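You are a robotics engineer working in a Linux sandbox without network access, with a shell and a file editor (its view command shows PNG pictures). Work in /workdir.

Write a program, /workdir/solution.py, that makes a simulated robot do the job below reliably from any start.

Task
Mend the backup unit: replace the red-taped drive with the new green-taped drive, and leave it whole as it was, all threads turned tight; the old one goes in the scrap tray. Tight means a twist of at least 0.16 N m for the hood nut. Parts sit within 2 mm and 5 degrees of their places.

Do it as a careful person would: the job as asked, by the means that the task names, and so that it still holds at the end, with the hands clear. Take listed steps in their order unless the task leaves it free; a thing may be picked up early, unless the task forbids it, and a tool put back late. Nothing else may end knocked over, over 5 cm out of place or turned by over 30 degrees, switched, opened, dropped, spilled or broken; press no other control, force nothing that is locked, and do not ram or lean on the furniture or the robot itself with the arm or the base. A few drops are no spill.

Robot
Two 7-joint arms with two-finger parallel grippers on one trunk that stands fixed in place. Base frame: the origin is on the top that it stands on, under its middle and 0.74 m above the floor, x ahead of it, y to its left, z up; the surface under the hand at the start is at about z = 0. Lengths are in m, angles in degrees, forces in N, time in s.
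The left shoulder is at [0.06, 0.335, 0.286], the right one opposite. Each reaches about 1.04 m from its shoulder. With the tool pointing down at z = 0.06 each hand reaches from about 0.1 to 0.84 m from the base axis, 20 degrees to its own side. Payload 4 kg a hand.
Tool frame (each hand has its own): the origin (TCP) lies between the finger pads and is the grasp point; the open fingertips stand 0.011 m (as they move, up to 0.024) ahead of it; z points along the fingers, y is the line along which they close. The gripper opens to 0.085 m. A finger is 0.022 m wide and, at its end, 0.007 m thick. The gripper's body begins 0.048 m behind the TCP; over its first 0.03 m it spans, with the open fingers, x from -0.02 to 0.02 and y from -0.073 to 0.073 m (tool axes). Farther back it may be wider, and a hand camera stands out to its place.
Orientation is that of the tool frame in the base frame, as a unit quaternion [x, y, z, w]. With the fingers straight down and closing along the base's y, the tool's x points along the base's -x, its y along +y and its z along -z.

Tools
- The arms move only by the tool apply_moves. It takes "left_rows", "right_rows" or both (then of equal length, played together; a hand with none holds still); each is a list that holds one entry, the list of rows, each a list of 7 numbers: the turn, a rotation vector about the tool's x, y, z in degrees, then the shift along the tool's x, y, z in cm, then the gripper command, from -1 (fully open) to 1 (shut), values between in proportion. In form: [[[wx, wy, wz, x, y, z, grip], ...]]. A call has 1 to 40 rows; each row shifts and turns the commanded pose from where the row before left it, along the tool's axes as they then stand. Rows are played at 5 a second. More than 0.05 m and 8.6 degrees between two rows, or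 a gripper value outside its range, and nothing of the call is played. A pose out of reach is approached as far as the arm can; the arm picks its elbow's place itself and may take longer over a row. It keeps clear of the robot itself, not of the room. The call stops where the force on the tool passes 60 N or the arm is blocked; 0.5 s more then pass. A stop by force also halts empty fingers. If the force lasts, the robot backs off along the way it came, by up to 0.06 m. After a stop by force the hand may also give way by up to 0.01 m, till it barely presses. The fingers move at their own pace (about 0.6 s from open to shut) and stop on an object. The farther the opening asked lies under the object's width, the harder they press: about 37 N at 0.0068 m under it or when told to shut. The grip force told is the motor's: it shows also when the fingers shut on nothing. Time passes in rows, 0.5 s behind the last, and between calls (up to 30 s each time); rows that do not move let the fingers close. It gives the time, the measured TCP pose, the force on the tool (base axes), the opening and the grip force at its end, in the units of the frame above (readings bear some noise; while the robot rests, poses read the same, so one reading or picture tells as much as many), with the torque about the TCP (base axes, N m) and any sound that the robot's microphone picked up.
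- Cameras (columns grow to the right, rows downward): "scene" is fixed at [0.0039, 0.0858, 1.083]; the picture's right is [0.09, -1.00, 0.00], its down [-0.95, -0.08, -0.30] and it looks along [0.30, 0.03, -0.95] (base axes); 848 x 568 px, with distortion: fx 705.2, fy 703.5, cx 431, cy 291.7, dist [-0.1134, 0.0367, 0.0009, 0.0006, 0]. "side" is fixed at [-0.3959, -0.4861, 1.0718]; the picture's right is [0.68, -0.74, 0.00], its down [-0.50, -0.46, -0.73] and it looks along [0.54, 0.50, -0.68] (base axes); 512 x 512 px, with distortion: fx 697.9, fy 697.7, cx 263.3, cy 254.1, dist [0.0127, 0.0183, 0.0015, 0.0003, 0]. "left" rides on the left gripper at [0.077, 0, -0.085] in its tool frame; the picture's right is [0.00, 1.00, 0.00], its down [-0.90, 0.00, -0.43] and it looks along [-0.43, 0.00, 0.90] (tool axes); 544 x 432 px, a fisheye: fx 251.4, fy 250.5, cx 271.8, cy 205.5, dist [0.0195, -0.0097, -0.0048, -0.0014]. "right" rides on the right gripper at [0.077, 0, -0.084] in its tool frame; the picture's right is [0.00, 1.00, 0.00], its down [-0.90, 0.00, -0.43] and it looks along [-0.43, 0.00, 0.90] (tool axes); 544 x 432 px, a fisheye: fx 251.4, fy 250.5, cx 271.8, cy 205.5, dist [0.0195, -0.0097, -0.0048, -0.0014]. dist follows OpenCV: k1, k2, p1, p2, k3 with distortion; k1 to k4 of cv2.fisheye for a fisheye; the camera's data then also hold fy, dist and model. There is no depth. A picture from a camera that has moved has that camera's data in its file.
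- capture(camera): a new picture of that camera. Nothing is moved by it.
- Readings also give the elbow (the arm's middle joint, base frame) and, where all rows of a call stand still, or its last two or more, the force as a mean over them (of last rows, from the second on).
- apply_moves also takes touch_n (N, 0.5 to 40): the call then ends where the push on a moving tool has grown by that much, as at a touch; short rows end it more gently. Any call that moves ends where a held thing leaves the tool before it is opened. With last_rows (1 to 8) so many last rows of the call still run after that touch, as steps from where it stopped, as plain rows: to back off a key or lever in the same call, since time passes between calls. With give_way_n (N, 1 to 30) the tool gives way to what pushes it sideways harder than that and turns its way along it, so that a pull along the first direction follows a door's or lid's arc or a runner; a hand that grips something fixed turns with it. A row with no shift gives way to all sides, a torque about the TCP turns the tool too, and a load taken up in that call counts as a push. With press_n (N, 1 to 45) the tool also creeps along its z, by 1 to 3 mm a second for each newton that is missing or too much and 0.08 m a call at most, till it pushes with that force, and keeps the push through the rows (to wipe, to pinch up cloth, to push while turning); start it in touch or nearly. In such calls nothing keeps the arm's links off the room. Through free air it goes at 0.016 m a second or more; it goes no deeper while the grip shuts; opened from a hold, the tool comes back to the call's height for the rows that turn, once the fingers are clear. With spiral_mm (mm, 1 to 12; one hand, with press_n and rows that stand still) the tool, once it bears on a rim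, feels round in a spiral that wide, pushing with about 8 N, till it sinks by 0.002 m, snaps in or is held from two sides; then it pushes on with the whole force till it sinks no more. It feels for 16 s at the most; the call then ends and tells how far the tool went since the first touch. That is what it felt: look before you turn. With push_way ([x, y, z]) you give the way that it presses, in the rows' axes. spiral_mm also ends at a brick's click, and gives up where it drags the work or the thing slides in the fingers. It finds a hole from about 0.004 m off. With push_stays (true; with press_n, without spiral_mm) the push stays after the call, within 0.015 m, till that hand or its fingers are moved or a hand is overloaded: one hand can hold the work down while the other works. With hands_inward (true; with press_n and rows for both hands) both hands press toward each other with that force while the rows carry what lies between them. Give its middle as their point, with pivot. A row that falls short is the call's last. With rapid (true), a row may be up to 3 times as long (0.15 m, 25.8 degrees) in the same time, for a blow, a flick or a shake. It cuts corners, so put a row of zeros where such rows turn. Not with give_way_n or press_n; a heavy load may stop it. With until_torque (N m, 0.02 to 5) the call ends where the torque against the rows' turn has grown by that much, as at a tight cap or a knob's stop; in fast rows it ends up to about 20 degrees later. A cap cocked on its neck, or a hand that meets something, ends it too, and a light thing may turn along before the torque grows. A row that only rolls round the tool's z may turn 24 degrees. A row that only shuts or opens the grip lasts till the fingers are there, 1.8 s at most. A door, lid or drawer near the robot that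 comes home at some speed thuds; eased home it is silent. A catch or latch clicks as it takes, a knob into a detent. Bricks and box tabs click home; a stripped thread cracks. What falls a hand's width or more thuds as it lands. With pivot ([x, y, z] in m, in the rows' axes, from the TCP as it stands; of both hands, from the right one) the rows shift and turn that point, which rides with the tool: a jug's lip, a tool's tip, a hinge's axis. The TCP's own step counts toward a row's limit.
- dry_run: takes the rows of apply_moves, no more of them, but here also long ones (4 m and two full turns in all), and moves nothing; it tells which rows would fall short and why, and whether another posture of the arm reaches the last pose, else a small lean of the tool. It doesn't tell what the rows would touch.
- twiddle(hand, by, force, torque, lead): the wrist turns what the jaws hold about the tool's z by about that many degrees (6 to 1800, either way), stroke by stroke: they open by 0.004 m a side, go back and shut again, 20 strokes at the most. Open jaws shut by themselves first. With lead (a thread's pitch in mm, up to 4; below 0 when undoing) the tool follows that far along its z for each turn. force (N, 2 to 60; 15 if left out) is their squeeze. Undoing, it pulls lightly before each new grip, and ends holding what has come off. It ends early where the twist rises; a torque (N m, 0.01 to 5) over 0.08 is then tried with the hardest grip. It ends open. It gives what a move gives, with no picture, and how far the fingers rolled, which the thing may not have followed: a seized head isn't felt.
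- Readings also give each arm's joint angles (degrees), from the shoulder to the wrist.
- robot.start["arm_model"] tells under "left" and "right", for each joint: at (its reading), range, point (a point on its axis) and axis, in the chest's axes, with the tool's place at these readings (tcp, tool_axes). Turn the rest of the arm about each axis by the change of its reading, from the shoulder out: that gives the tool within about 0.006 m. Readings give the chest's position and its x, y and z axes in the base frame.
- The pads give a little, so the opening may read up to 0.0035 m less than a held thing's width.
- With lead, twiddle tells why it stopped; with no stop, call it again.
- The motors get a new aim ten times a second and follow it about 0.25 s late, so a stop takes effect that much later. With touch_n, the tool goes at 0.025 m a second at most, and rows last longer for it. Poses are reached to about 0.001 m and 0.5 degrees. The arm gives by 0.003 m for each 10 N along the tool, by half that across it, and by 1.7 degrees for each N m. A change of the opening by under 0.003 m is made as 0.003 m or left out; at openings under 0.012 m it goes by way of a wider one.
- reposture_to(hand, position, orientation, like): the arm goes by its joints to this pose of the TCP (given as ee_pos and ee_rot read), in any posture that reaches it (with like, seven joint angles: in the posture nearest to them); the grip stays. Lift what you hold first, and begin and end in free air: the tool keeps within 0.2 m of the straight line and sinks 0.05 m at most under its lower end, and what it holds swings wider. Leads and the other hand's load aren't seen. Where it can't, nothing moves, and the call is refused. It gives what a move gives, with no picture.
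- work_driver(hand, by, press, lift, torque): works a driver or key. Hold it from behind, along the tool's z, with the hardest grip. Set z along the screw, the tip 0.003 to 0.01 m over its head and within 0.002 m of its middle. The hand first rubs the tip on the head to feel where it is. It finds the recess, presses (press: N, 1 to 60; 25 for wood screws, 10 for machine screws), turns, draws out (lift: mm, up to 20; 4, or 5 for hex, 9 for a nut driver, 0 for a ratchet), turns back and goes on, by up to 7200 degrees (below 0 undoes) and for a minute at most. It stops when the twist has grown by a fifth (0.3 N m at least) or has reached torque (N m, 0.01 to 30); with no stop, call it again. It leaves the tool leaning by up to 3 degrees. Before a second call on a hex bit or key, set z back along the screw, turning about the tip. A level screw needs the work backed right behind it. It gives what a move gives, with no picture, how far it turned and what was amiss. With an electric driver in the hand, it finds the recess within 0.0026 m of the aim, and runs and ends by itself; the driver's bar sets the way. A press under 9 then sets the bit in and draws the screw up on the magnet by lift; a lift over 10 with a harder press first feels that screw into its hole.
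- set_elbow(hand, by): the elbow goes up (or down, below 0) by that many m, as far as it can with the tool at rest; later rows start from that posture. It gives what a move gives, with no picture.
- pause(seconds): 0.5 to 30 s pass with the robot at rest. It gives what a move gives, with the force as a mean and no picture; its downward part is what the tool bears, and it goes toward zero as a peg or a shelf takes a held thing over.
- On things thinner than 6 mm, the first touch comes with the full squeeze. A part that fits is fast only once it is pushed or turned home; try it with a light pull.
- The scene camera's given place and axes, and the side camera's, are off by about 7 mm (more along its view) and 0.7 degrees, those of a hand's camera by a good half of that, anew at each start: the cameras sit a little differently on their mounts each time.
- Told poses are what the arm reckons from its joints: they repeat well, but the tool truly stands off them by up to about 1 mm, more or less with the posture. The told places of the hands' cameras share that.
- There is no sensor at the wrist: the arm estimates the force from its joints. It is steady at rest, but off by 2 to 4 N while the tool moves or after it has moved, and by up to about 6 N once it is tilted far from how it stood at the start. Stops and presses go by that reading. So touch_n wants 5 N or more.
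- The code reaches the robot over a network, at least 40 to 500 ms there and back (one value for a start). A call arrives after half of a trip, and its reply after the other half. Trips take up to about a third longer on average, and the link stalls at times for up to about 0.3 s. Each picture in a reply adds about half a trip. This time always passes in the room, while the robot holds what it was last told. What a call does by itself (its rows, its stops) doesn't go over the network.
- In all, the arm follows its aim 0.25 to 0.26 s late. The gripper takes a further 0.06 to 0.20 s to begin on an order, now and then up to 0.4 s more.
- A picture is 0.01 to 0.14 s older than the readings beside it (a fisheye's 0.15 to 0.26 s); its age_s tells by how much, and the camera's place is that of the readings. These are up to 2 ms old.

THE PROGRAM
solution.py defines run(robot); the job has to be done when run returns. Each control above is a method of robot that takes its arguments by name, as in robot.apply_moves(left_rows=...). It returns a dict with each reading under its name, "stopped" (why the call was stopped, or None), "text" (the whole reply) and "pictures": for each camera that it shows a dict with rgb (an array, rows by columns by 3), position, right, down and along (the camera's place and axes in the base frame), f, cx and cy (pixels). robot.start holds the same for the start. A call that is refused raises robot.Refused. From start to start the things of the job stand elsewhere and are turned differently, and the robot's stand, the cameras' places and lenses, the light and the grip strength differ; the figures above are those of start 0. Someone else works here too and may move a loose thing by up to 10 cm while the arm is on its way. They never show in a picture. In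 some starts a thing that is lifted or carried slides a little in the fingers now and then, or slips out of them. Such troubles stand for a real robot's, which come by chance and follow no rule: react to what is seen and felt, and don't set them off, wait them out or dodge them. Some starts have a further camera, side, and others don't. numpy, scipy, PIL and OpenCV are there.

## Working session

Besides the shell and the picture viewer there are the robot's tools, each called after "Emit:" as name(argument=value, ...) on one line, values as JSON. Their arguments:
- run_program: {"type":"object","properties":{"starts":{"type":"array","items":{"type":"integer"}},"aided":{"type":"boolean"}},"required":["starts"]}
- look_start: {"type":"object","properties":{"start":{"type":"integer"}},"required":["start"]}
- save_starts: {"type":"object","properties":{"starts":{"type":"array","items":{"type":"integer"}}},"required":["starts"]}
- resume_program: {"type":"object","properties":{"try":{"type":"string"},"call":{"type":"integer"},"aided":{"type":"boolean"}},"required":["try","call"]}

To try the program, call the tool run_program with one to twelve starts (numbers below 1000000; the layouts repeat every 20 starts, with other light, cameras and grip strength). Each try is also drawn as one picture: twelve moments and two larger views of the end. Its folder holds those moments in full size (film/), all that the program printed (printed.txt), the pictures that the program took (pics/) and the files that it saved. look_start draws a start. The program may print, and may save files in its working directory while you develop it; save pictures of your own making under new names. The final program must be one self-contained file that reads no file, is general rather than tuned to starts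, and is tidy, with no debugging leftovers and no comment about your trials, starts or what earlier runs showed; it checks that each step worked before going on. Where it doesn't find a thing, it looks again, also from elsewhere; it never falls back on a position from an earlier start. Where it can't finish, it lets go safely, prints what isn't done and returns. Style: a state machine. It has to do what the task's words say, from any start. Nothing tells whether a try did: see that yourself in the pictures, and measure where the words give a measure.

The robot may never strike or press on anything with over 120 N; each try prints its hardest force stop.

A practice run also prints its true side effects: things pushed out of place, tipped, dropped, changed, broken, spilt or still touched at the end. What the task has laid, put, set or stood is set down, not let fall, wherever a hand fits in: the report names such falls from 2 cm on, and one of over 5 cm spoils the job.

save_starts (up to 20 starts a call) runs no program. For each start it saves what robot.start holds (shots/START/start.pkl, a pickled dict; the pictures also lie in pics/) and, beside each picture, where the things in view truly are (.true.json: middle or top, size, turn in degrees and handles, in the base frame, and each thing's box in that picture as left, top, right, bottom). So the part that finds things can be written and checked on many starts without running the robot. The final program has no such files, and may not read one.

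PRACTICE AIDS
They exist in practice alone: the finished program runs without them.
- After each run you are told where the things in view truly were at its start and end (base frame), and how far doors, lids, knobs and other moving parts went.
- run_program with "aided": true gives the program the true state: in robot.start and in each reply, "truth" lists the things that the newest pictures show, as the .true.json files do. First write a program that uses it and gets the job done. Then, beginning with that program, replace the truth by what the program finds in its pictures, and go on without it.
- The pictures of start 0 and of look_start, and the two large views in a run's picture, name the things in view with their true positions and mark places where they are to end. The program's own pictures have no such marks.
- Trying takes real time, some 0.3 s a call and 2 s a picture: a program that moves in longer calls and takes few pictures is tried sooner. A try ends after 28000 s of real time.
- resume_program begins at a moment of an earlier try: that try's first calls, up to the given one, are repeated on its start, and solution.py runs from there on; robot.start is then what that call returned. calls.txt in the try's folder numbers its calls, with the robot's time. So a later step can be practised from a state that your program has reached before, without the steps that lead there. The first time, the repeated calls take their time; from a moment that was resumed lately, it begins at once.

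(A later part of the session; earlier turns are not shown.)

```bash
cd /workdir && cat src/f_job.py
```

```text
# ---------------------------------------------------------------- the job

THREAD_PITCH = 0.8  # mm
THREAD_LENGTH = 5 * MM
ON_STUD = spread(1, 1, 3, 0, 0, 0)
TIGHT, FIRM = 0.19, 0.3  # N m: the twist that has to be felt, and the one that is tried for on top
PLUG_PUSH = (30, 42)  # N
ATTEMPTS = 8
CALIBRATION_LOOKS = (  # camera swing, height, and how far the tool stands back from the unit's middle
    (0, 0.20, 0.045), (-45, 0.19, 0.04), (-85, 0.19, 0.03), (-85, 0.28, 0.0), (0, 0.19, 0.085),
    (0, 0.19, 0.0), (45, 0.19, 0.04), (85, 0.19, 0.03), (85, 0.28, 0.0))


class State(Enum):
    GET_READY = auto()
    FIND_UNIT = auto()
    CALIBRATE_CAMERA = auto()
    SURVEY_BOARD = auto()
    REMOVE_RIGHT_NUT = auto()
    REMOVE_LEFT_NUT = auto()
    REMOVE_HOOD = auto()
    REMOVE_BAR = auto()
    SCRAP_OLD_DRIVE = auto()
    FIT_NEW_DRIVE = auto()
    FIT_BAR = auto()
    FIT_HOOD = auto()
    FIT_LEFT_NUT = auto()
    FIT_RIGHT_NUT = auto()
    CHECK_RESULT = auto()
    DONE = auto()
    RECOVER = auto()


class Job:
    """The state machine. Each state has a method of its name, which raises Mishap unless it worked."""

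    def __init__(self, robot):
        self.robot = robot
        self.arm = Arm(robot, 'right')
        self.bench = Bench(self.arm)
        self.views = []

    def run(self):
        step = state = State.GET_READY
        failures = dict.fromkeys(State, 0)
        while state is not State.DONE and failures[step] < ATTEMPTS:
            try:
                getattr(self, state.name.lower())()
            except (Mishap, self.robot.Refused) as mishap:
                print(f'{self.words(state)}: {mishap}')
                failures[step] += 1
                state = State.RECOVER
            else:
                if state is not State.RECOVER:
                    step = State(step.value + 1)
                state = State.RECOVER if any(part.lost for part in self.bench.parts) else step
        self.leave()
        left = [self.words(State(number)) for number in range(step.value, State.DONE.value)]
        print('Not done: ' + ', '.join(left) if left else 'The backup unit is mended.')

    @staticmethod
    def words(state):
        return state.name.lower().replace('_', ' ')

    # ---- getting to know the place

    def get_ready(self):
        """Swing the left arm out to the side, and lift the right one above everything."""
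        idle = Arm(self.robot, 'left')
        high = raised(idle.pose, max(0.0, 0.36 - idle.pose[2, 3]))
        rest = upright(*SHOULDERS['left'][:2], 0.4, 70) @ shift(x=0.44) @ FINGERS_DOWN
        try:
            idle.go(high, rest @ turn('z', bearing(high, 'left') - facing(high)))
        except OutOfReach:
            idle.unwind(rest)
        self.arm.go(column(self.arm.aim, SURVEY_HEIGHT + 0.02)[-1])
        if abs(self.arm.joints[2]) > 90:
            self.arm.unwind(self.arm.aim)

    def board_middle(self):
        """Roughly where the fixed cameras see the teal board."""
        ticks = np.arange(-0.8, 0.8, 0.01)
        grid = np.dstack(np.meshgrid(ticks[ticks > 0.05], ticks, BOARD_TOP)).reshape(-1, 3)
        teal = np.zeros(len(grid), bool)
        for name in {'scene', 'side'} & set(self.robot.start['pictures']):
            picture = self.robot.capture(camera=name)['pictures'][name]
            teal |= View(picture, np.eye(4), told_camera(picture)).bare(grid)[1]
        return np.median(grid[teal], axis=0) if teal.any() else self.arm.pose[:3, 3]

    def find_unit(self):
        middle = self.board_middle()
        for x, y in ((0, 0), (-0.08, -0.15), (-0.08, 0.15), (0.1, 0.15), (0.1, -0.15), (0, -0.35), (0, 0.35)):
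            view = self.bench.look_at(middle + [x, y, 0], height=SURVEY_HEIGHT + 0.02, back=0.05)
            if not self.views:
                self.arm.order(self.robot.set_elbow, by=0.3)
            self.views.append(view)
            for guess in best_apart(CLOSED_UNIT, guesses(CLOSED_UNIT, [view], 0.0, CLOSED_UNIT.rests), [view], 4):
                pose, quality = refine(CLOSED_UNIT, guess, [view], spread(5, 5, 6, 0, 0, 6))
                if quality > 0.62:
                    self.place_unit(upright(*pose[:2, 3], 0, wrapped(2 * heading(pose), 180) / 2))
                    return
        raise Mishap('the backup unit is not in sight')

    def place_unit(self, unit, closed=True):
        """Take note of the unit's pose, and of the seats that go with it."""
        bench = self.bench
        if bench.new_drive.seat is not None:
            bench.new_drive.seat = unit @ inverse(bench.unit) @ bench.new_drive.seat
        bench.unit = unit
        bench.hood.seat, bench.bar.seat = raised(unit, HOOD_SEAT), raised(unit, BAR_SEAT)
        for nut, side in zip(bench.nuts, (-1, 1)):
            nut.seat = unit @ shift(side * STUD_X, 0, NUT_SEAT)
        for part in (bench.hood, *bench.nuts) if closed else ():
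            part.pose = part.seat

    def calibrate_camera(self):
        """Learn how the camera truly sits on the hand from looks at the two nuts."""
        bench, arm, sightings, miss = self.bench, self.arm, [], np.inf
        for swing, height, back in CALIBRATION_LOOKS:
            view = bench.look_at(bench.unit[:3, 3], swing=swing, height=height, back=back)
            view.mask(hand_boxes(arm.opening).at(view.carrier))
            self.views.append(view)
            sightings += nut_sightings(bench.unit, view)
            if sightings:
                arm.mount, unit, miss = calibrated(arm.told_mount, bench.unit, sightings)
                self.place_unit(unit)
        if len(sightings) < 8 or miss > 0.6:
            raise Mishap('the looks at the unit do not agree')

    def survey_board(self):
        """Map the board, find the tray and the new drive, and choose where the parts will wait."""
        bench = self.bench
        for along in (0.12, -0.05, -0.22):
            self.views.append(bench.look_at(placed(bench.unit, np.array([[along, -0.07, 0]]))[0], height=SURVEY_HEIGHT))
        for view in self.views:
            view.frame = view.carrier @ self.arm.mount
        bench.board = Board(bench.unit, self.views)
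        bench.fence = bench.board.fence
        for part in (bench.tray, bench.new_drive):
            bench.search(part, self.arm.pose[:3, 3] * [1, 1, 0])
        bench.holder = raised(bench.new_drive.pose, -bench.new_drive.pose[2, 3])
        bench.new_drive.spot = bench.new_drive.pose
        for part in (bench.hood, bench.bar, *bench.nuts):
            handy = (spot for spare in (35 * MM, 10 * MM) for spot in bench.spots(part, part.seat[:3, 3])
                     if self.handy(part, spot, spare))
            part.spot = next(handy, None)
        bench.new_drive.spot = None

    def handy(self, part, spot, spare):
        """Whether the hand has ample room, and reach to spare, to leave a part at a spot."""
        grip = part.grips[0]
        tool = spot @ grip.tool
        taken = sum((other.model.boxes.at(other.spot) for other in self.bench.parts if other.spot is not None),
                    self.bench.obstacles(part) + self.bench.fence)
        return in_reach(tool, spare) and hand_boxes(grip.opening).at(tool).gap(taken) > AMPLE + MM

    # ---- taking apart

    def put_aside(self, part):
        bench = self.bench
        for _ in range(4):
            if not bench.hold and self.stands_aside(part):
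                part.spot = None
                return
            bench.move_to_board(part)
        raise Mishap(f'the {part.name} does not stand aside')

    def stands_aside(self, part):
        boxes = part.model.boxes.at(part.pose)
        return boxes.bottom() < BOARD_TOP + 3 * MM and part.tilt() < 10 and boxes.gap(CASE.at(self.bench.unit)) > AMPLE

    def remove_nut(self, nut):
        """Take a nut off. One that has fallen into a narrow place beside the unit can wait there."""
        bench = self.bench
        bench.find(nut, ON_STUD)
        if nut.offset(nut.seat)[0] < 4 * MM:
            self.unscrew(nut)
        if bench.hold or bench.on_unit(nut) or bench.plan_move(nut):
            self.put_aside(nut)

    def reach_round(self, nut, height):
        """Bring the open fingers round a nut on its stud, as for a nut that high above its seat."""
        nut.pose = raised(nut.seat, height)
        hold = Hold(nut, nut.pose, NUT_GRIPS[0])
        self.bench.hover(hold)
        self.bench.approach(hold)
        return hold

    def twist(self, tool, by, torque):
        """Set the tool back on the stud's axis, then turn the nut. Gives the reason why that stopped."""
        self.arm.settle(upright(*tool[:3, 3], facing(self.arm.aim)) @ FINGERS_DOWN)
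        return self.arm.order(self.robot.twiddle, by=by, force=37, torque=torque,
                              lead=THREAD_PITCH if by > 0 else -THREAD_PITCH)

    def pulls_free(self, hold):
        """Try a nut with a light pull."""
        self.arm.open_to(0.0)
        if self.arm.feel(raised(self.arm.aim, 8 * MM)):
            self.arm.open_to(hold.grip.opening)
            return False
        return True

    def unscrew(self, nut):
        first = np.clip(nut.offset(nut.seat)[1], 0, THREAD_LENGTH)
        hold = self.reach_round(nut, first)
        for turns in range(0, 14, 2):
            risen = min(turns * THREAD_PITCH * MM, THREAD_LENGTH - first)
            may_be_loose = first > 3 * MM or turns >= 8
            if (may_be_loose and self.pulls_free(hold)
                    or 'come off' in self.twist(raised(hold.tool, risen), -720, 2 * FIRM)):
                self.arm.asked_opening = 0.0
                self.bench.check_grip(hold)
                self.arm.open_to(0.0)
                self.bench.gauge(CARRIED)
                return
        raise Mishap(f'the {nut.name} does not come off')

    def remove_right_nut(self):
        self.remove_nut(self.bench.nuts[0])

    def remove_left_nut(self):
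        self.remove_nut(self.bench.nuts[1])

    def remove_hood(self):
        self.bench.find(self.bench.hood)
        self.put_aside(self.bench.hood)

    def remove_bar(self):
        bar = self.bench.bar
        if bar.pose is None:
            bar.pose = bar.seat
        self.bench.find(bar)
        self.put_aside(bar)

    def measure_case(self):
        """Measure the open case anew, by its rim."""
        bench = self.bench
        views = [bench.look_at(bench.unit[:3, 3], swing=swing, height=0.2) for swing in (-90, 0)]
        for view in views:
            view.mask(bench.obstacles() + bench.hand().at(view.carrier))
        pose, quality = refine(RIM, bench.unit, views, spread(1.5, 1.5, 0.5, 0, 0, 1))
        if quality > GOOD_FIT:
            self.place_unit(upright(*pose[:2, 3], 0, heading(pose)), closed=False)

    def tray_floor(self):
        tray = self.bench.tray.pose
        return upright(*tray[:2, 3], BOARD_TOP + TRAY_FLOOR, heading(tray))

    def in_tray(self):
        corners = OLD_DRIVE.boxes.at(inverse(self.tray_floor()) @ self.bench.old_drive.pose).corners()
        return (np.abs(corners) < TRAY.boxes.corners().max(0)).all()

    def find_bay(self):
        """Find the old drive in the open case; its place is the new drive's seat."""
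        bench, drive = self.bench, self.bench.old_drive
        self.measure_case()
        bench.search(drive)
        if abs(drive.pose[2, 3] - BAY_FLOOR) > 3 * MM or lean(drive.pose) > 3:
            drive.pose = None
            raise Mishap('the red-taped drive is not seen in its bay')
        quarter_turns = round(wrapped(heading(drive.pose) - heading(bench.unit)) / 90)
        bench.new_drive.seat = upright(*drive.pose[:2, 3], BAY_FLOOR, heading(bench.unit) + 90 * quarter_turns)

    def scrap_old_drive(self):
        bench, drive = self.bench, self.bench.old_drive
        bench.find(bench.tray)
        if drive.pose is None:
            self.find_bay()
        else:
            bench.find(drive)
        if not self.in_tray():
            self.move_old_drive()
        if not self.in_tray():
            raise Mishap('the red-taped drive does not lie in the tray yet')

    def move_old_drive(self):
        """Bring the old drive into the tray if it can be taken as it lies, else set it right first."""
        bench, drive = self.bench, self.bench.old_drive
        holds = bench.holds(drive, drive.pose, top_only=True) if drive.tilt() < 45 else []
        from_top = next((hold for hold in holds if self.arm.can_reach(hold.tool)), None)
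        lying = [self.tray_floor() @ OLD_DRIVE.resting(rest, angle, 0.0)
                 for angle in (0, 180) for rest in OLD_DRIVE.sides]
        plan = (from_top, None) if from_top else bench.plan(drive, lying, SNUG, OLD_DRIVE.sides)
        if not plan:
            bench.move_to_board(drive)
            return
        bench.take(plan[0])
        bench.lift()
        if from_top:
            self.tip_into_tray()
        else:
            bench.set_down(plan[1])
        bench.find(bench.tray)
        bench.find(drive, spread(10, 8, 0.5, 0.5, 0.5, 8))

    def tipping_arcs(self):
        """Ways to stand the held drive's foot in the tray and let it turn in the fingers until it lies.

        Each is a list of tool poses, with the pose in which the drive ends.
        """
        hold = self.bench.hold
        tips = placed(inverse(hold.in_hand), fingertip(hold.grip.width) * UP[None])[0, 2]
        pinch = np.array([[0, 0, (tips + DRIVE_LENGTH) / 2]])
        pinch_in_hand = placed(hold.in_hand, pinch)[0]
        for last_lean, side, way in itertools.product((0, 22, 35), (0, 180), (0, 180)):
            foot = self.tray_floor() @ turn('z', way) @ shift(x=DRIVE_LENGTH / 2)
            arc = []
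            for share in np.linspace(0, 1, 18):
                drive = foot @ turn('y', -22 - 58 * share) @ shift(x=5 * MM)
                tool = foot @ turn('y', -22 - (last_lean - 22) * share) @ FINGERS_DOWN @ turn('z', side)
                tool[:3, 3] = placed(drive, pinch)[0] - rotated(tool, pinch_in_hand)
                arc.append(tool)
            lying = foot @ turn('y', -90) @ shift(x=5 * MM)
            yield arc, lying @ turn('z', 0 if (arc[0] @ hold.in_hand)[:3, 1] @ foot[:3, 1] > 0 else 180)

    def tip_into_tray(self):
        bench, arm = self.bench, self.arm
        bench.travel(bench.clear_above(arm.aim))
        bench.gauge(CARRIED)
        obstacles, hand = bench.obstacles(), hand_boxes(79 * MM)
        arcs = [(arc, lying) for arc, lying in self.tipping_arcs()
                if all(in_reach(tool) and hand.at(tool).gap(obstacles) > -MM for tool in arc)]
        if not arcs:
            raise Mishap('there is no room to lay the drive in the tray')
        arc, lying = min(arcs, key=lambda option: abs(wrapped(facing(option[0][0]) - 90)) // 60)
        bench.travel(raised(arc[0], APPROACH))
        bench.check_grip(bench.hold)
        if not bench.still_there(bench.tray):
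            return self.tip_into_tray()
        bench.touch_down(arc[0])
        early = arm.pose[2, 3] - arc[0][2, 3]
        arm.go(*[raised(tool, early * (1 - share)) for tool, share in zip(arc, np.linspace(0, 1, len(arc)))])
        bench.release(79 * MM)
        bench.old_drive.pose = lying
        bench.withdraw()

    # ---- putting together

    def seated(self, part, height=1.5 * MM):
        aside, above, tilt = part.offset(part.seat)
        return aside < 2 * MM and above < height and tilt < 4

    def fit(self, part, entry, home):
        """Fit a part unless it is found on its seat already."""
        bench = self.bench
        if part.offset(part.seat)[0] < 4 * MM:
            bench.find(part, KNOWN)
            if self.seated(part, home):
                return
        bench.fit(part, entry, home)
        bench.withdraw()
        bench.find(part, KNOWN)
        if not self.seated(part, home):
            raise Mishap(f'the {part.name} is not on its seat')

    def fit_new_drive(self):
        bench, arm, drive = self.bench, self.arm, self.bench.new_drive
        self.fit(drive, entry=66 * MM, home=5 * MM)
        on_top = drive.seat @ Grip(0, DRIVE_LENGTH / MM, 0, 0, 0).tool
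        on_top = on_top @ turn('z', 0 if abs(wrapped(facing(on_top) - 90)) < 90 else 180)
        arm.asked_opening = 0.0
        bench.travel(raised(on_top, CLEARANCE))
        if not arm.feel(raised(on_top, -7 * MM)):
            raise Mishap('the fingers did not meet the top of the drive')
        for force in PLUG_PUSH:
            if not arm.heard('snap'):
                arm.press(force, rows=6)
        bench.withdraw()
        bench.find(drive, KNOWN)
        if not self.seated(drive):
            raise Mishap('the new drive is not home')

    def fit_bar(self):
        self.measure_case()
        self.fit(self.bench.bar, entry=STUD_TOP - BAR_SEAT, home=2.5 * MM)

    def fit_hood(self):
        self.fit(self.bench.hood, entry=14 * MM, home=2.5 * MM)

    def tighten(self, tool):
        """Run a nut down. Tells whether it is tight; weak fingers may slip before it is firm."""
        for _ in range(6):
            if 'rose to the torque' in self.twist(tool, 720, TIGHT):
                self.twist(tool, 45, FIRM)
                if 'rose to the torque' in self.twist(tool, 90, TIGHT):
                    return True
        return False

    def fit_nut(self, nut):
        bench = self.bench
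        self.fit(nut, entry=STUD_TOP - NUT_SEAT, home=8.5 * MM)
        hold = self.reach_round(nut, 2 * MM)
        tight = self.tighten(hold.tool)
        self.arm.open_to(hold.grip.opening)
        bench.withdraw()
        nut.pose = nut.seat
        bench.find(nut, ON_STUD)
        if not (tight and self.seated(nut, 2 * MM)):
            raise Mishap(f'the {nut.name} is not tight')

    def fit_left_nut(self):
        self.fit_nut(self.bench.nuts[1])

    def fit_right_nut(self):
        self.fit_nut(self.bench.nuts[0])

    def check_result(self):
        """The old drive has to lie in the tray still."""
        self.scrap_old_drive()

    # ---- after a mishap

    def recover(self):
        """Empty the hand safely, then find whatever is not known to be in its place."""
        bench, arm = self.bench, self.arm
        if bench.hold and not bench.hold.fills(arm.opening):
            part, bench.hold = bench.hold.part, None
            part.pose, part.lost = shift(*arm.pose[:2, 3]), True
        if bench.hold:
            bench.gauge(SWUNG)
            bench.move_to_board(bench.hold.part)
        elif bench.board is not None:
            bench.withdraw()
        for part in bench.parts:
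            if part.lost:
                bench.search(part)

    def leave(self):
        """Put down what is still held, and take the hand clear."""
        arm = self.arm
        for move in (lambda: self.bench.hold and arm.feel(raised(arm.aim, -arm.aim[2, 3]), STEADY),
                     lambda: arm.open_to(min(arm.opening + 15 * MM, FULL_OPENING)),
                     lambda: arm.go(within_reach(raised(arm.aim, max(0.0, SURVEY_HEIGHT - arm.aim[2, 3]))))):
            try:
                move()
            except (Mishap, self.robot.Refused) as mishap:
                print(f'leaving: {mishap}')


def run(robot):
    Job(robot).run()
```

```bash
cd /workdir && cat src/b_models.py
```

```text
# ---------------------------------------------------------------- models of the parts

class Face:
    """A flat painted patch: points inside it, and points on its outline with their way out."""

    def __init__(self, paint, middle, normal, area, inside, rim, outward, weight, key, sharp):
        self.paint, self.middle, self.normal = paint, np.array(middle, float), np.array(normal, float)
        self.area, self.inside, self.rim, self.outward = area, inside, rim, outward
        self.weight, self.key, self.sharp = weight, key, sharp

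    @classmethod
    def rectangle(cls, paint, span, side, weight=1.0, key=False, sharp=True, corner=2.0):
        """span is (x0, x1, y0, y1, z0, z1) in millimetres, flat along one axis."""
        span = np.reshape(span, (3, 2)) * MM
        middle, half = span.mean(1), np.abs(np.diff(span))[:, 0] / 2
        flat = int(np.argmin(half))
        a, b = [axis for axis in range(3) if axis != flat]
        axes = np.eye(3)

        def cells(length, step):
            count = int(np.clip(round(2 * length / step), 2, 12))
            return ((np.arange(count) + 0.5) / count * 2 - 1) * length

        step = np.sqrt(half[a] * half[b]) / 2.5
        inside = [middle + i * axes[a] + j * axes[b]
                  for i in cells(half[a], step) for j in cells(half[b], step)]
        rim, outward = [], []
        for (along, across), sign in itertools.product(((a, b), (b, a)), (-1, 1)):
            for i in cells(max(half[along] - corner * MM, MM), 2 * MM):
                rim.append(middle + i * axes[along] + sign * half[across] * axes[across])
                outward.append(sign * axes[across])
        return cls(paint, middle, side * axes[flat], 4 * half[a] * half[b], np.array(inside),
                   np.array(rim), np.array(outward), weight, key, sharp)

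    @classmethod
    def disc(cls, paint, x, z, radius, side, weight=1.0, key=False, count=32):
        middle, radius = np.array([x, 0, z]) * MM, radius * MM
        angles = np.linspace(0, 2 * np.pi, count, endpoint=False)
        outward = np.c_[np.cos(angles), np.sin(angles), np.zeros(count)]
        inside = middle + radius * np.r_[0.5 * outward[::4], 0.8 * outward[1::2]]
        return cls(paint, middle, side * UP, np.pi * radius ** 2, inside,
                   middle + radius * outward, outward, weight, key, True)

    @classmethod
    def hole(cls, x, z, radius, side):
        """The edge of a hole, seen from the face around it."""
        face = cls.disc('dark', x, z, radius, side, weight=0.0, count=16)
        face.inside = face.rim + 2.5 * MM * face.outward
        face.outward = -face.outward
        return face

    def at(self, pose):
        return Face(self.paint, placed(pose, self.middle[None])[0], rotated(pose, self.normal),
                    self.area, placed(pose, self.inside), placed(pose, self.rim),
                    rotated(pose, self.outward), self.weight, self.key, self.sharp)


class Model:
    """What a part looks like, the room it takes, the ways it can rest, and the turns that leave it alike.

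    The boxes of a round part stand for barrels about its z.
    """

    def __init__(self, faces, boxes, rests=(np.eye(4),), twins=(np.eye(4),), is_round=False):
        self.faces, self.boxes, self.rests, self.twins, self.is_round = faces, boxes, rests, twins, is_round
        self.sides = [rest for rest in rests[1:3] if lean(rest) < 135]
        corners = boxes.corners()
        self.middle = (corners.min(0) + corners.max(0)) / 2
        points, normals, paints, weights = [], [], [], []
        for face in faces:
            groups = [(face.inside, face.weight * face.area)] if face.weight else []
            if face.key:
                around = (face.rim + 3 * MM * face.outward)[::2]
                groups.append((around, -0.5 * face.weight * face.area))
            for group, weight in groups:
                points += list(group)
                normals += [face.normal] * len(group)
                paints += [PAINTS.index(face.paint)] * len(group)
                weights += [weight / len(group)] * len(group)
        self.points, self.normals = np.array(points), np.array(normals)
        self.paints, self.weights = np.array(paints), np.array(weights)

    def middle_at(self, pose):
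        return placed(pose, self.middle[None])[..., 0, :]

    def resting(self, rest, degrees, level):
        """The pose in which the part rests at a level, with its middle over the origin."""
        pose = turn('z', degrees) @ rest
        return shift(*-self.middle_at(pose)[:2], level - self.boxes.at(pose).bottom()) @ pose


PAINTS = ('teal', 'green', 'red', 'orange', 'brass', 'dull brass', 'white', 'dark')


def flipped(height):
    return shift(z=height) @ turn('x', 180)


def drive_model(tape):
    rectangle = Face.rectangle
    faces = [rectangle(tape, (-4.7, 4.7, 14, 34, 100, 100), 1, 6, key=True),
             rectangle(tape, (-4.7, 4.7, -34, -14, 100, 100), 1, 6, key=True),
             rectangle('dark', (-4, 4, -13, 13, 100, 100), 1, 2, sharp=False),
             rectangle('green', (5, 5, -30, 30, 9, 51.5), 1, 1, key=True),
             rectangle('dark', (5, 5, -34, 34, 53, 100), 1, 0.4),
             rectangle(tape, (-5, -5, -27, 27, 78, 92), -1, 2, key=True),
             rectangle('white', (-5, -5, -33, 33, 6, 76), -1, 0.6, sharp=False)]
    label = rectangle('white', (-5, -5, -34, 34, 5, 99), -1, 0.0, corner=5)
    return Model(faces + [label], Boxes.of((-5, 5, -35, 35, 0, 100)),
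                 rests=(np.eye(4), turn('y', 90), turn('y', -90), turn('x', 90), turn('x', -90)))


def nut_model():
    """A knurled barrel on a narrow collar; the thread takes only with the collar down."""
    wall = Face.rectangle('dull brass', (11, 11, -4.5, 4.5, 4, 16), 1, 0.5, sharp=False)
    wall.inside = wall.inside[::5]
    faces = [Face.disc('brass', 0, 16, 12, 1, key=True), Face.hole(0, 16, 2.5, 1),
             Face.disc('brass', 0, 4, 12, -1, key=True), Face.hole(0, 0, 2.5, -1)]
    faces += [wall.at(turn('z', angle)) for angle in range(0, 360, 45)]
    return Model(faces, Boxes.of((-11.3, 11.3, -11.3, 11.3, 4, 16), (-6.5, 6.5, -6.5, 6.5, 0, 4)),
                 rests=(np.eye(4), turn('y', 90), turn('y', 180)),
                 twins=[turn('z', angle) for angle in range(0, 360, 15)], is_round=True)


def hood_model():
    rectangle = Face.rectangle
    faces = [rectangle('white', (-30, 30, -8, 8, 72, 72), 1, 5, key=True),
             rectangle('dark', (-78, 78, -46, 46, 47, 47), 1, 0.4),
             Face.hole(66, 47, 3, 1), Face.hole(-66, 47, 3, 1)]
    for sign in (-1, 1):
        faces += [rectangle('dark', (-78, 78, sign * 46, sign * 46, 0, 47), sign, 0.3, sharp=False),
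                  rectangle('dark', (sign * 78, sign * 78, -46, 46, 0, 47), sign, 0.3, sharp=False)]
    return Model(faces, Boxes.of((-78, 78, -46, 46, 0, 47), (-30, 30, -8, 8, 47, 74)),
                 rests=(np.eye(4), turn('x', 90)), twins=(np.eye(4), turn('z', 180)))


def bar_model():
    faces = []
    for z, sign in ((10, 1), (0, -1)):
        faces += [Face.rectangle('orange', (-73, 73, -12, 12, z, z), sign, key=True, corner=4),
                  Face.rectangle('orange', (-73, 73, sign * 12, sign * 12, 0, 10), sign, 0.7, sharp=False),
                  Face.hole(66, z, 3.2, sign), Face.hole(-66, z, 3.2, sign)]
    twins = [a @ b for a in (np.eye(4), flipped(10 * MM)) for b in (np.eye(4), turn('z', 180))]
    return Model(faces, Boxes.of((-73, 73, -12, 12, 0, 10)), rests=(np.eye(4), turn('x', 90)), twins=twins)


def tray_model():
    opening = Face.rectangle('red', (-80, 80, -62.5, 62.5, 35, 35), 1, key=True, corner=14)
    boxes = Boxes.of((-80, 80, -62.5, 62.5, 0, 4), (-80, 80, 59, 62.5, 0, 35), (-80, 80, -62.5, -59, 0, 35),
                     (76.5, 80, -62.5, 62.5, 0, 35), (-80, -76.5, -62.5, 62.5, 0, 35))
    return Model([opening], boxes, twins=(np.eye(4), turn('z', 180)))


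def rim_model():
    strips = []
    for sign in (-1, 1):
        strips += [(-75, 75, sign * 43.5, sign * 46, 86, 86), (sign * 75.5, sign * 78, -43, 43, 86, 86)]
    return Model([Face.rectangle('white', strip, 1, key=True) for strip in strips], CASE)


SIDES = (1, -1)
HOLDER = Boxes.of((-14, 14, -44, 44, 0, 38))
CASE_BODY = Boxes.of((-78, 78, -46, 46, 0, 86))
CASE = CASE_BODY + Boxes.of((62, 70, -4, 4, 86, 145), (-70, -62, -4, 4, 86, 145),
                            *[(54 * x, 87 * x, 22 * y, 55 * y, 0, 24) for x in SIDES for y in SIDES])
DRIVE_ROW = Boxes.of((-50, 50, -35, 35, 86, 120))
OLD_DRIVE, NEW_DRIVE = drive_model('red'), drive_model('green')
NUT, HOOD, BAR, TRAY, RIM = nut_model(), hood_model(), bar_model(), tray_model(), rim_model()
NUT_TOP = Model(NUT.faces[:1], NUT.boxes)
CLOSED_UNIT = Model([face.at(shift(z=HOOD_SEAT)) for face in HOOD.faces[:2]]
                    + [Face.disc('brass', x, 149, 12, 1, 8, key=True) for x in (-66, 66)], CASE)


class Grip:
    """A way to hold a part, from millimetres and degrees in its frame.

    The fingertips reach (x, z) with the hand leaning by pitch; across turns all that about z.
    """

    def __init__(self, x, z, pitch, width, opening, across=0):
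        self.width, self.opening = width * MM, opening * MM
        self.from_top = pitch == across == 0
        self.tool = (turn('z', across) @ shift(x * MM, 0, z * MM) @ turn('y', pitch)
                     @ FINGERS_DOWN @ shift(z=-fingertip(self.width)))


NUT_GRIPS = [Grip(x, z, -pitch, 22, 36)
             for x, z, pitch in ((0, 2.7, 0), (2, 6, 20), (2, 7.8, 32), (2, 9.5, 45), (2, 6.5, 135), (8, 10, 90))]
HOOD_GRIPS = [Grip(0, 51, 0, 16, 40)] + [Grip(2 * side, 58, 45 * side, 59, 80, across=90) for side in SIDES]
BAR_GRIPS = [Grip(x, 1.8, 0, 24, 42) for x in (0, 25, -25, 48, -48)]
DRIVE_GRIPS = ([Grip(0, 71, 0, 70, 85)]
               + [Grip(x * side, z, pitch * side, 70, 85) for side in SIDES
                  for x, z, pitch in ((4.2, 66, 45), (4.2, 82, 45), (2.2, 78, 58), (4.2, 34, 135))]
               + [Grip(-3.5 * side, z, 90 * side, 70, 85) for z in (50, 30, 70) for side in SIDES]
               + [Grip(12 * side, 68, 45 * side, 10, 30, across=90) for side in SIDES])
```

```bash
cd /workdir && cat src/c_vision.py
```

```text
# ---------------------------------------------------------------- vision

BOARD_COLOUR = np.array([103.0, 165.0, 172.0])


def ramp(values, zero, one):
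    return np.clip((values - zero) / (one - zero), 0, 1)


def paint_maps(rgb):
    """How much each pixel looks like each of PAINTS, with the board as the colour reference."""
    image = rgb.astype(np.float32)
    hue, saturation, value = cv2.split(cv2.cvtColor(image / 255, cv2.COLOR_RGB2HSV))
    board = (np.abs(hue - 178) < 22) & (saturation > 0.25) & (value > 0.25)
    if board.mean() > 0.01:
        image *= (BOARD_COLOUR / np.median(image[board], axis=0)).astype(np.float32)
    hue, saturation, value = cv2.split(cv2.cvtColor(image / 255, cv2.COLOR_RGB2HSV))

    def tint(middle, width, least):
        near = ramp(np.abs(wrapped(hue - middle)), width + 5, width - 5)
        return near * ramp(saturation, least - 0.07, least + 0.07) * ramp(value, 0.08, 0.14)

    pale = ramp(saturation, 0.25, 0.15)
    maps = {'teal': tint(183, 15, 0.22) * ramp(value, 0.25, 0.35),
            'green': tint(130, 28, 0.22),
            'red': tint(0, 15, 0.4),
            'orange': tint(40, 18, 0.3),
            'brass': np.maximum.reduce([tint(48, 28, 0.12) * ramp(value, 0.3, 0.45),
                                        tint(45, 24, 0.25) * ramp(value, 0.16, 0.26),
                                        pale * ramp(value, 0.85, 0.95)]),
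            'dull brass': tint(70, 50, 0.2),
            'white': pale * ramp(value, 0.42, 0.55),
            'dark': ramp(value, 0.48, 0.4) * np.maximum(pale, ramp(value, 0.2, 0.13))}
    return np.dstack([maps[name] for name in PAINTS]).astype(np.float32)


def told_camera(picture):
    frame = shift(*picture['position'])
    frame[:3, :3] = Rotation.from_matrix(np.c_[picture['right'], picture['down'], picture['along']]).as_matrix()
    return frame


class View:
    """One picture with its camera, which sits at mount in the frame that carries it."""

    def __init__(self, picture, carrier, mount):
        self.picture, self.carrier, self.frame = picture, carrier, carrier @ mount
        self.rgb = picture['rgb'].astype(np.float32)
        self.paints = paint_maps(picture['rgb'])
        self.focal = np.array([picture['f'], picture.get('fy', picture['f'])])
        self.centre = np.array([picture['cx'], picture['cy']])
        self.size = np.array(self.rgb.shape[1::-1])
        self.depth = None

    @property
    def origin(self):
        return self.frame[:3, 3]

    def bend(self, angle):
        """Distance from the picture's centre, in focal lengths, of a ray at this angle."""
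        k = self.picture.get('dist', np.zeros(5))
        if self.picture.get('model') == 'fisheye':
            square = angle * angle
            return angle * (1 + square * (k[0] + square * (k[1] + square * (k[2] + square * k[3]))))
        radius = np.tan(np.minimum(angle, 0.9))
        return radius * (1 + radius ** 2 * (k[0] + radius ** 2 * k[1]))

    def project(self, points):
        local = (points - self.origin) @ self.frame[:3, :3]
        radius = np.hypot(local[..., 0], local[..., 1]) + 1e-12
        scale = self.bend(np.minimum(np.arctan2(radius, local[..., 2]), 1.5)) / radius
        return local[..., :2] * scale[..., None] * self.focal + self.centre

    def rays(self, pixels):
        offset = (pixels - self.centre) / self.focal
        radius = np.linalg.norm(offset, axis=-1, keepdims=True) + 1e-12
        angles = np.linspace(0, 1.5, 300)
        angle = np.interp(radius, self.bend(angles), angles)
        return np.concatenate([offset / radius * np.sin(angle), np.cos(angle)], -1) @ self.frame[:3, :3].T

    def mask(self, boxes):
        """From now on, take what lies behind these boxes as hidden."""
        pixels = np.dstack(np.meshgrid(np.arange(0, self.size[0], 3), np.arange(0, self.size[1], 3))) + 1.0
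        depth = boxes.depth(self.origin, self.rays(pixels))
        depth[np.linalg.norm((pixels - self.centre) / self.focal, axis=-1) > 1.05] = 0
        self.depth = depth

    def lookup(self, points):
        """Each point's pixel as (row, column), and whether the camera can see it."""
        pixels = np.rint(self.project(points)).astype(int)
        seen = ((pixels > 1) & (pixels < self.size - 2)).all(-1)
        column, row = np.moveaxis(np.clip(pixels, 0, self.size - 1), -1, 0)
        if self.depth is not None:
            seen &= np.linalg.norm(points - self.origin, axis=-1) < self.depth[row // 3, column // 3] + 6 * MM
        return row, column, seen

    def bare(self, points):
        """Whether each point is in sight, and whether the teal board shows there."""
        row, column, seen = self.lookup(points)
        return seen, seen & (self.paints[row, column, PAINTS.index('teal')] > 0.5)

    def colours(self, pixels):
        return cv2.remap(self.rgb, pixels.astype(np.float32), None, cv2.INTER_LINEAR)

    def blobs(self, paint, most=40):
        """Rays to the middles of the largest patches of a paint."""
        region = (self.paints[..., PAINTS.index(paint)] > 0.5).astype(np.uint8)
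        region = cv2.morphologyEx(region, cv2.MORPH_OPEN, np.ones((2, 2)))
        _, _, stats, middles = cv2.connectedComponentsWithStats(region)
        order = 1 + np.argsort(-stats[1:, cv2.CC_STAT_AREA])[:most]
        return self.rays(middles[order[stats[order, cv2.CC_STAT_AREA] >= 12]])


def evidence(model, poses, views):
    """For each pose: the painted area that agrees less that which doesn't, and the area in sight."""
    points, normals = placed(poses, model.points), rotated(poses, model.normals)
    score, in_sight = 0.0, 0.0
    for view in views:
        row, column, seen = view.lookup(points)
        squarely = np.maximum((normals * normalised(view.origin - points)).sum(-1), 0) * seen
        paint = view.paints[row, column, model.paints]
        score += (squarely * model.weights * np.where(model.weights > 0, 2 * paint - 1, 2 * paint)).sum(-1)
        in_sight += (squarely * np.maximum(model.weights, 0)).sum(-1)
    return score, in_sight


def outline_match(model, poses, views):
    """For each pose of a round part: how well its outline and the brass in the pictures coincide."""
    cloud = model.middle + np.random.default_rng(0).uniform(-16 * MM, 16 * MM, (900, 3))
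    both, either = 0.0, 1.0
    for view in views:
        row, column, seen = view.lookup(placed(poses, cloud))
        brass = view.paints[row, column, PAINTS.index('dull brass')] * seen
        eye = placed(inverse(poses), view.origin[None])
        rays, covered = cloud - eye + 1e-9, 0.0
        closest = -(eye * rays)[..., :2].sum(-1) / (rays ** 2)[..., :2].sum(-1)
        for frame, (radius, _, half) in zip(model.boxes.frames, model.boxes.halves):
            ends = np.sort([(frame[2, 3] + end - eye[..., 2]) / rays[..., 2] for end in (-half, half)], axis=0)
            off_axis = np.linalg.norm((eye + np.clip(closest, *ends)[..., None] * rays)[..., :2], axis=-1)
            covered = np.maximum(covered, ramp(off_axis, radius + MM, radius) * seen)
        both, either = both + np.minimum(brass, covered).sum(-1), either + np.maximum(brass, covered).sum(-1)
    return both / either


def pivot_of(model, pose, views):
    """The frame in which a part's pose is varied: at its middle, turned like the hand."""
    return upright(*model.middle_at(pose), facing(views[0].carrier))


def climb(score, pivot, pose, width, rounds=9, tries=120):
    """Improve a pose's score by ever narrower random steps."""
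    random = np.random.default_rng(0)
    mean, best, best_score = np.zeros(6), pose, -np.inf
    for _ in range(rounds):
        steps = mean + width * np.r_[np.zeros((1, 6)), random.standard_normal((tries, 6))]
        poses = pivot @ nudges(steps) @ (inverse(pivot) @ pose)
        scores = score(poses)
        scores -= 0.02 * np.abs(scores).max() * np.linalg.norm(steps[:, 3:], axis=1)
        elite = np.argsort(-scores)[:tries // 8]
        mean, width = steps[elite].mean(0), 0.75 * steps[elite].std(0) + 0.15 * width
        if scores[elite[0]] > best_score:
            best, best_score = poses[elite[0]], scores[elite[0]]
    return best


def fit_outline(model, guess, views, width):
    """Fit a round part that lies on its side. Unless it is held, it may point any way."""
    pivot, free = pivot_of(model, guess, views), width[5] > np.radians(3)
    starts = [pivot @ turn('z', angle) @ inverse(pivot) @ guess for angle in range(0, 360 if free else 1, 90)]
    width = np.r_[width[:5], np.radians(25) if free else width[5]]
    poses = np.array([climb(lambda trials: outline_match(model, trials, views), pivot, start, width, tries=64)
                      for start in starts])
    matches = outline_match(model, poses, views)
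    return poses[np.argmax(matches)], matches.max() ** 2


def find_edges(model, pose, view, reach):
    """Look across the model's outlines for the true edges.

    Gives the outline points that were found, their pixels, the directions across the
    edge, and the number of points that were looked for.
    """
    found, wanted = [], 0
    for face in model.faces:
        seen_face = face.at(pose)
        if not face.sharp or seen_face.normal @ normalised(view.origin - seen_face.middle) < 0.22:
            continue
        seen, inner = view.lookup(seen_face.rim)[2], view.lookup(seen_face.inside)[2]
        if seen.sum() < 3 or inner.sum() < 3:
            continue
        rim, outward = seen_face.rim[seen], seen_face.outward[seen]
        pixels = view.project(rim)
        along = view.project(rim + 0.1 * MM * np.cross(seen_face.normal, outward)) - pixels
        across = normalised(along[:, ::-1] * [1, -1])
        across *= np.sign((across * (view.project(rim + 0.1 * MM * outward) - pixels)).sum(1))[:, None]
        span = max(2.0, reach * view.focal[0] / np.linalg.norm(view.origin - seen_face.middle))
        offsets = np.arange(-span - 2, span + 2.01, 0.25)
        own = np.median(view.colours(view.project(seen_face.inside[inner])[None])[0], axis=0)
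        change = np.linalg.norm(view.colours(pixels[:, None] + across[:, None] * offsets[:, None]) - own, axis=2)
        change = cv2.GaussianBlur(change, (9, 1), 2.0)
        rise = change[:, 8:] - change[:, :-8]
        pure = ramp(change[:, :-8] / (change[:, 8:] + 1), 0.95, 0.6)
        merit = np.sqrt(np.maximum(rise, 0)) * pure * np.exp(-0.4 * (offsets[4:-4] / span) ** 2)
        rows, peak = np.arange(len(rim)), np.argmax(merit, axis=1)
        nearby = np.clip(peak[:, None] + np.arange(-4, 5), 0, rise.shape[1] - 1)
        mass = np.maximum(rise[rows[:, None], nearby], 0) ** 4 + 1e-9
        offset = (offsets[4:-4][nearby] * mass).sum(1) / mass.sum(1)
        good = (rise[rows, peak] > 12) & (pure[rows, peak] > 0.3) & (np.abs(offset) < span)
        found.append(np.c_[face.rim[seen], pixels + across * offset[:, None], across][good])
        wanted += len(rim)
    found = np.concatenate(found) if found else np.zeros((0, 7))
    return found[:, :3], found[:, 3:5], found[:, 5:], wanted


def fit_edges(model, pose, views, width, prior):
    """Fit a pose to the outlines; width says how far it may lie from the prior.

    A seventh unknown takes up how much blur swells or shrinks every face.
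    Gives the pose and the share of the outline that lies on an edge.
    """
    pivot = pivot_of(model, prior, views)
    local = inverse(pivot) @ prior
    state, share = np.r_[step_of(inverse(pivot) @ pose @ inverse(local)) / width, 0.0], 0.0
    probes = np.r_[np.zeros((1, 7)), 0.01 * np.eye(7)]
    for reach in (2.5 * MM, 1.5 * MM, MM):
        edges = [find_edges(model, pose, view, reach) for view in views]
        if sum(len(edge[0]) for edge in edges) < 8:
            return pose, 0.0
        for tolerance in (2.0, 1.2, 0.7, 0.6, 0.6):
            states = state + probes
            poses = pivot @ nudges(states[:, :6] * width) @ local
            misses = np.hstack([((view.project(placed(poses, points)) - pixels) * across).sum(-1)
                                for view, (points, pixels, across, _) in zip(views, edges)]) + 0.2 * states[:, 6:]
            slopes = (misses[1:] - misses[0]) / 0.01
            weighted = slopes * 0.5 / (tolerance ** 2 + misses[0] ** 2)
            state = state - np.linalg.solve(weighted @ slopes.T + np.eye(7), weighted @ misses[0] + state)
        pose = pivot @ nudges(state[:6] * width) @ local
        share = (np.abs(misses[0]) < 0.9).sum() / sum(edge[3] for edge in edges)
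    return pose, share


def guesses(model, views, level, stances):
    """Poses in which the model stands on a level with a key face on a patch of its paint."""
    poses = [np.zeros((0, 4, 4))]
    headings = np.array([turn('z', angle) for angle in range(0, 360, 15)])
    keys = [face for face in model.faces if face.key]
    for view, paint in itertools.product(views, {face.paint for face in keys}):
        rays = view.blobs(paint)
        rays = rays[rays[:, 2] < -0.3]
        for face, rest in itertools.product(keys, stances):
            if face.paint == paint and rotated(rest, face.normal)[2] > -0.1:
                turned = headings @ rest
                offsets = rotated(turned, face.middle[None])[:, 0]
                height = level - model.boxes.at(rest).bottom() + offsets[0, 2]
                hits = view.origin + rays * ((height - view.origin[2]) / rays[:, 2:])
                batch = np.tile(turned, (len(hits), 1, 1, 1))
                batch[..., :3, 3] = hits[:, None] - offsets
                poses.append(batch.reshape(-1, 4, 4))
    return np.concatenate(poses)


def best_apart(model, poses, views, count):
    """The best few of many poses, leaving out those that lie close to a better one."""
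    if not len(poses):
        return []
    chunks = np.array_split(poses, len(poses) // 500 + 1)
    scores = np.concatenate([evidence(model, chunk, views)[0] for chunk in chunks])
    middles, chosen = model.middle_at(poses), []
    while len(chosen) < count and scores.max() > -np.inf:
        best = np.argmax(scores)
        chosen.append(poses[best])
        scores[np.linalg.norm(middles - middles[best], axis=1) < 25 * MM] = -np.inf
    return chosen


def quality_of(fit):
    return fit[1]


def refine(model, guess, views, width):
    """Fit a pose near a guess. Gives the pose and its quality, which is 1 at best."""
    if model.is_round and 45 < lean(guess) < 135:
        return fit_outline(model, guess, views, width)
    climbed = climb(lambda trials: evidence(model, trials, views)[0], pivot_of(model, guess, views), guess, width)
    fits = []
    for start in (guess, climbed):
        pose, on_edges = fit_edges(model, start, views, width, guess)
        score, in_sight = evidence(model, pose[None], views)
        fits.append((pose, min(on_edges, 0.5 + 0.5 * score[0] / (in_sight[0] + 1e-9))))
    return fits[1] if fits[1][1] > fits[0][1] + 0.03 else fits[0]


def refine_tilt(model, guess, views, width):
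    """The best of several fits that begin at different tilts."""
    pivot = pivot_of(model, guess, views)
    starts = [pivot @ turn(axis, angle) @ inverse(pivot) @ guess for axis in 'xy' for angle in (-10, 10)]
    return max((refine(model, start, views, width) for start in (guess, *starts)), key=quality_of)


def settled(model, pose, levels):
    """The resting pose that is nearest to a pose, at the nearest of the levels."""
    up = pose[2, :3]
    nearest = rotated(pose, max((rest[2, :3] for rest in model.rests), key=lambda rest: rest @ up))
    axis = np.cross(nearest, UP)
    middle = shift(*model.middle_at(pose))
    tilt = nudges(np.r_[0, 0, 0, normalised(axis) * np.arccos(np.clip(nearest[2], -1, 1))])
    pose = middle @ tilt @ inverse(middle) @ pose
    return raised(pose, min((level - model.boxes.at(pose).bottom() for level in levels), key=abs))


def calibrated(mount, unit, sightings):
    """The camera's mount and the unit's pose that best explain (view, point on the unit, pixel)s.

    Also gives the mean miss in pixels.
    """
    width = np.r_[spread(4, 4, 10, 0.7, 0.7, 0.7), 0.02, 0.02, 3.0]

    def poses(state):
        step = state * width
        return mount @ nudges(step[:6]), unit @ upright(step[6], step[7], 0, step[8])

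    def misses(state):
        trial_mount, trial_unit = poses(state)
        for view, _, _ in sightings:
            view.frame = view.carrier @ trial_mount
        return np.concatenate([view.project(placed(trial_unit, point))[0] - pixel
                               for view, point, pixel in sightings])

    state = least_squares(lambda state: np.r_[misses(state) / 0.4, state], np.zeros(9), loss='soft_l1').x
    return (*poses(state), np.abs(misses(state)).mean())


def nut_sightings(unit, view):
    """Where the middles of the two nuts on the closed unit lie in a picture."""
    unit, _ = refine(CLOSED_UNIT, unit, [view], spread(4, 4, 5, 0, 0, 2))
    for x in (-STUD_X, STUD_X):
        pose, quality = refine(NUT_TOP, unit @ shift(x, 0, NUT_SEAT), [view], spread(2, 2, 3, 0, 0, 0))
        if quality > 0.7 and view.lookup(NUT_TOP.faces[0].at(pose).rim)[2].all():
            top = np.array([[0, 0, NUT_HEIGHT]])
            yield view, top + [x, 0, NUT_SEAT], view.project(placed(pose, top))[0]


class Board:
    """The teal work board: a map of where it is bare, in the unit's frame.

    A fence along its long edges, leaning out on the far side, stands for whatever is beyond them.
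    """

    CELL, CELLS = 4 * MM, 250

    def __init__(self, unit, views):
        self.unit = unit
        ticks = (np.arange(self.CELLS) - self.CELLS // 2) * self.CELL
        grid = np.dstack(np.meshgrid(ticks, ticks, BOARD_TOP, indexing='ij'))
        bare = np.any([view.bare(placed(unit, grid))[1] for view in views], axis=0)
        bare = cv2.morphologyEx(bare.astype(np.uint8), cv2.MORPH_OPEN, np.ones((3, 3)))
        _, labels, stats, _ = cv2.connectedComponentsWithStats(bare)
        bare = (stats[labels, cv2.CC_STAT_AREA] > 400) & (bare > 0)
        if not bare.any():
            raise Mishap('the work board is not in sight')
        self.room = cv2.distanceTransform(bare.astype(np.uint8), cv2.DIST_L2, 5) * self.CELL
        self.places = placed(unit, grid[::2, ::2][bare[::2, ::2]])
        self.low, self.high = np.percentile(grid[bare][:, :2], [0.5, 99.5], axis=0)
        (x0, y0), (x1, y1) = self.low / MM, self.high / MM
        self.boxes = Boxes.of((x0, x1, y0, y1, 0, BOARD_TOP / MM), (-900, 900, -900, 900, -20, 0)).at(unit)
        far_edge = unit @ shift(y=(y0 - 12) * MM) @ turn('x', 26)
        self.fence = (Boxes.of((x0, x1, -300, 0, -150, 300)).at(far_edge)
                      + Boxes.of((x0, x1, y1 + 60, y1 + 300, 0, 270)).at(unit))

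    def room_at(self, points):
        """How far the board is bare around each point."""
        cells = np.rint(placed(inverse(self.unit), points)[..., :2] / self.CELL).astype(int) + self.CELLS // 2
        return self.room[tuple(np.moveaxis(np.clip(cells, 0, self.CELLS - 1), -1, 0))]

    def overhang(self, points):
        """How far each point lies beyond the board's edge."""
        local = placed(inverse(self.unit), points)[..., :2]
        return np.maximum(np.maximum(self.low - local, local - self.high).max(-1), 0)

    def surrounds(self, points):
        """Whether each point is on the board, or beside it where the hand could still go."""
        local = placed(inverse(self.unit), points)[..., :2]
        return ((local > self.low - [0.2, 0.04]) & (local < self.high + [0.2, 0.12])).all(-1)

    def inward(self, point):
        """The level way from a point to the board's long middle line."""
        across = placed(inverse(self.unit), point[None])[0, 1]
        return self.unit[:3, 1] * np.sign((self.low[1] + self.high[1]) / 2 - across)

    def roomiest(self):
        """The place with most bare board around it that the arm reaches well."""
        places = self.places[np.linalg.norm(self.places[:, :2] - SHOULDERS['right'][:2], axis=1) < 0.55]
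        return places[np.argmax(self.room_at(places))]
```

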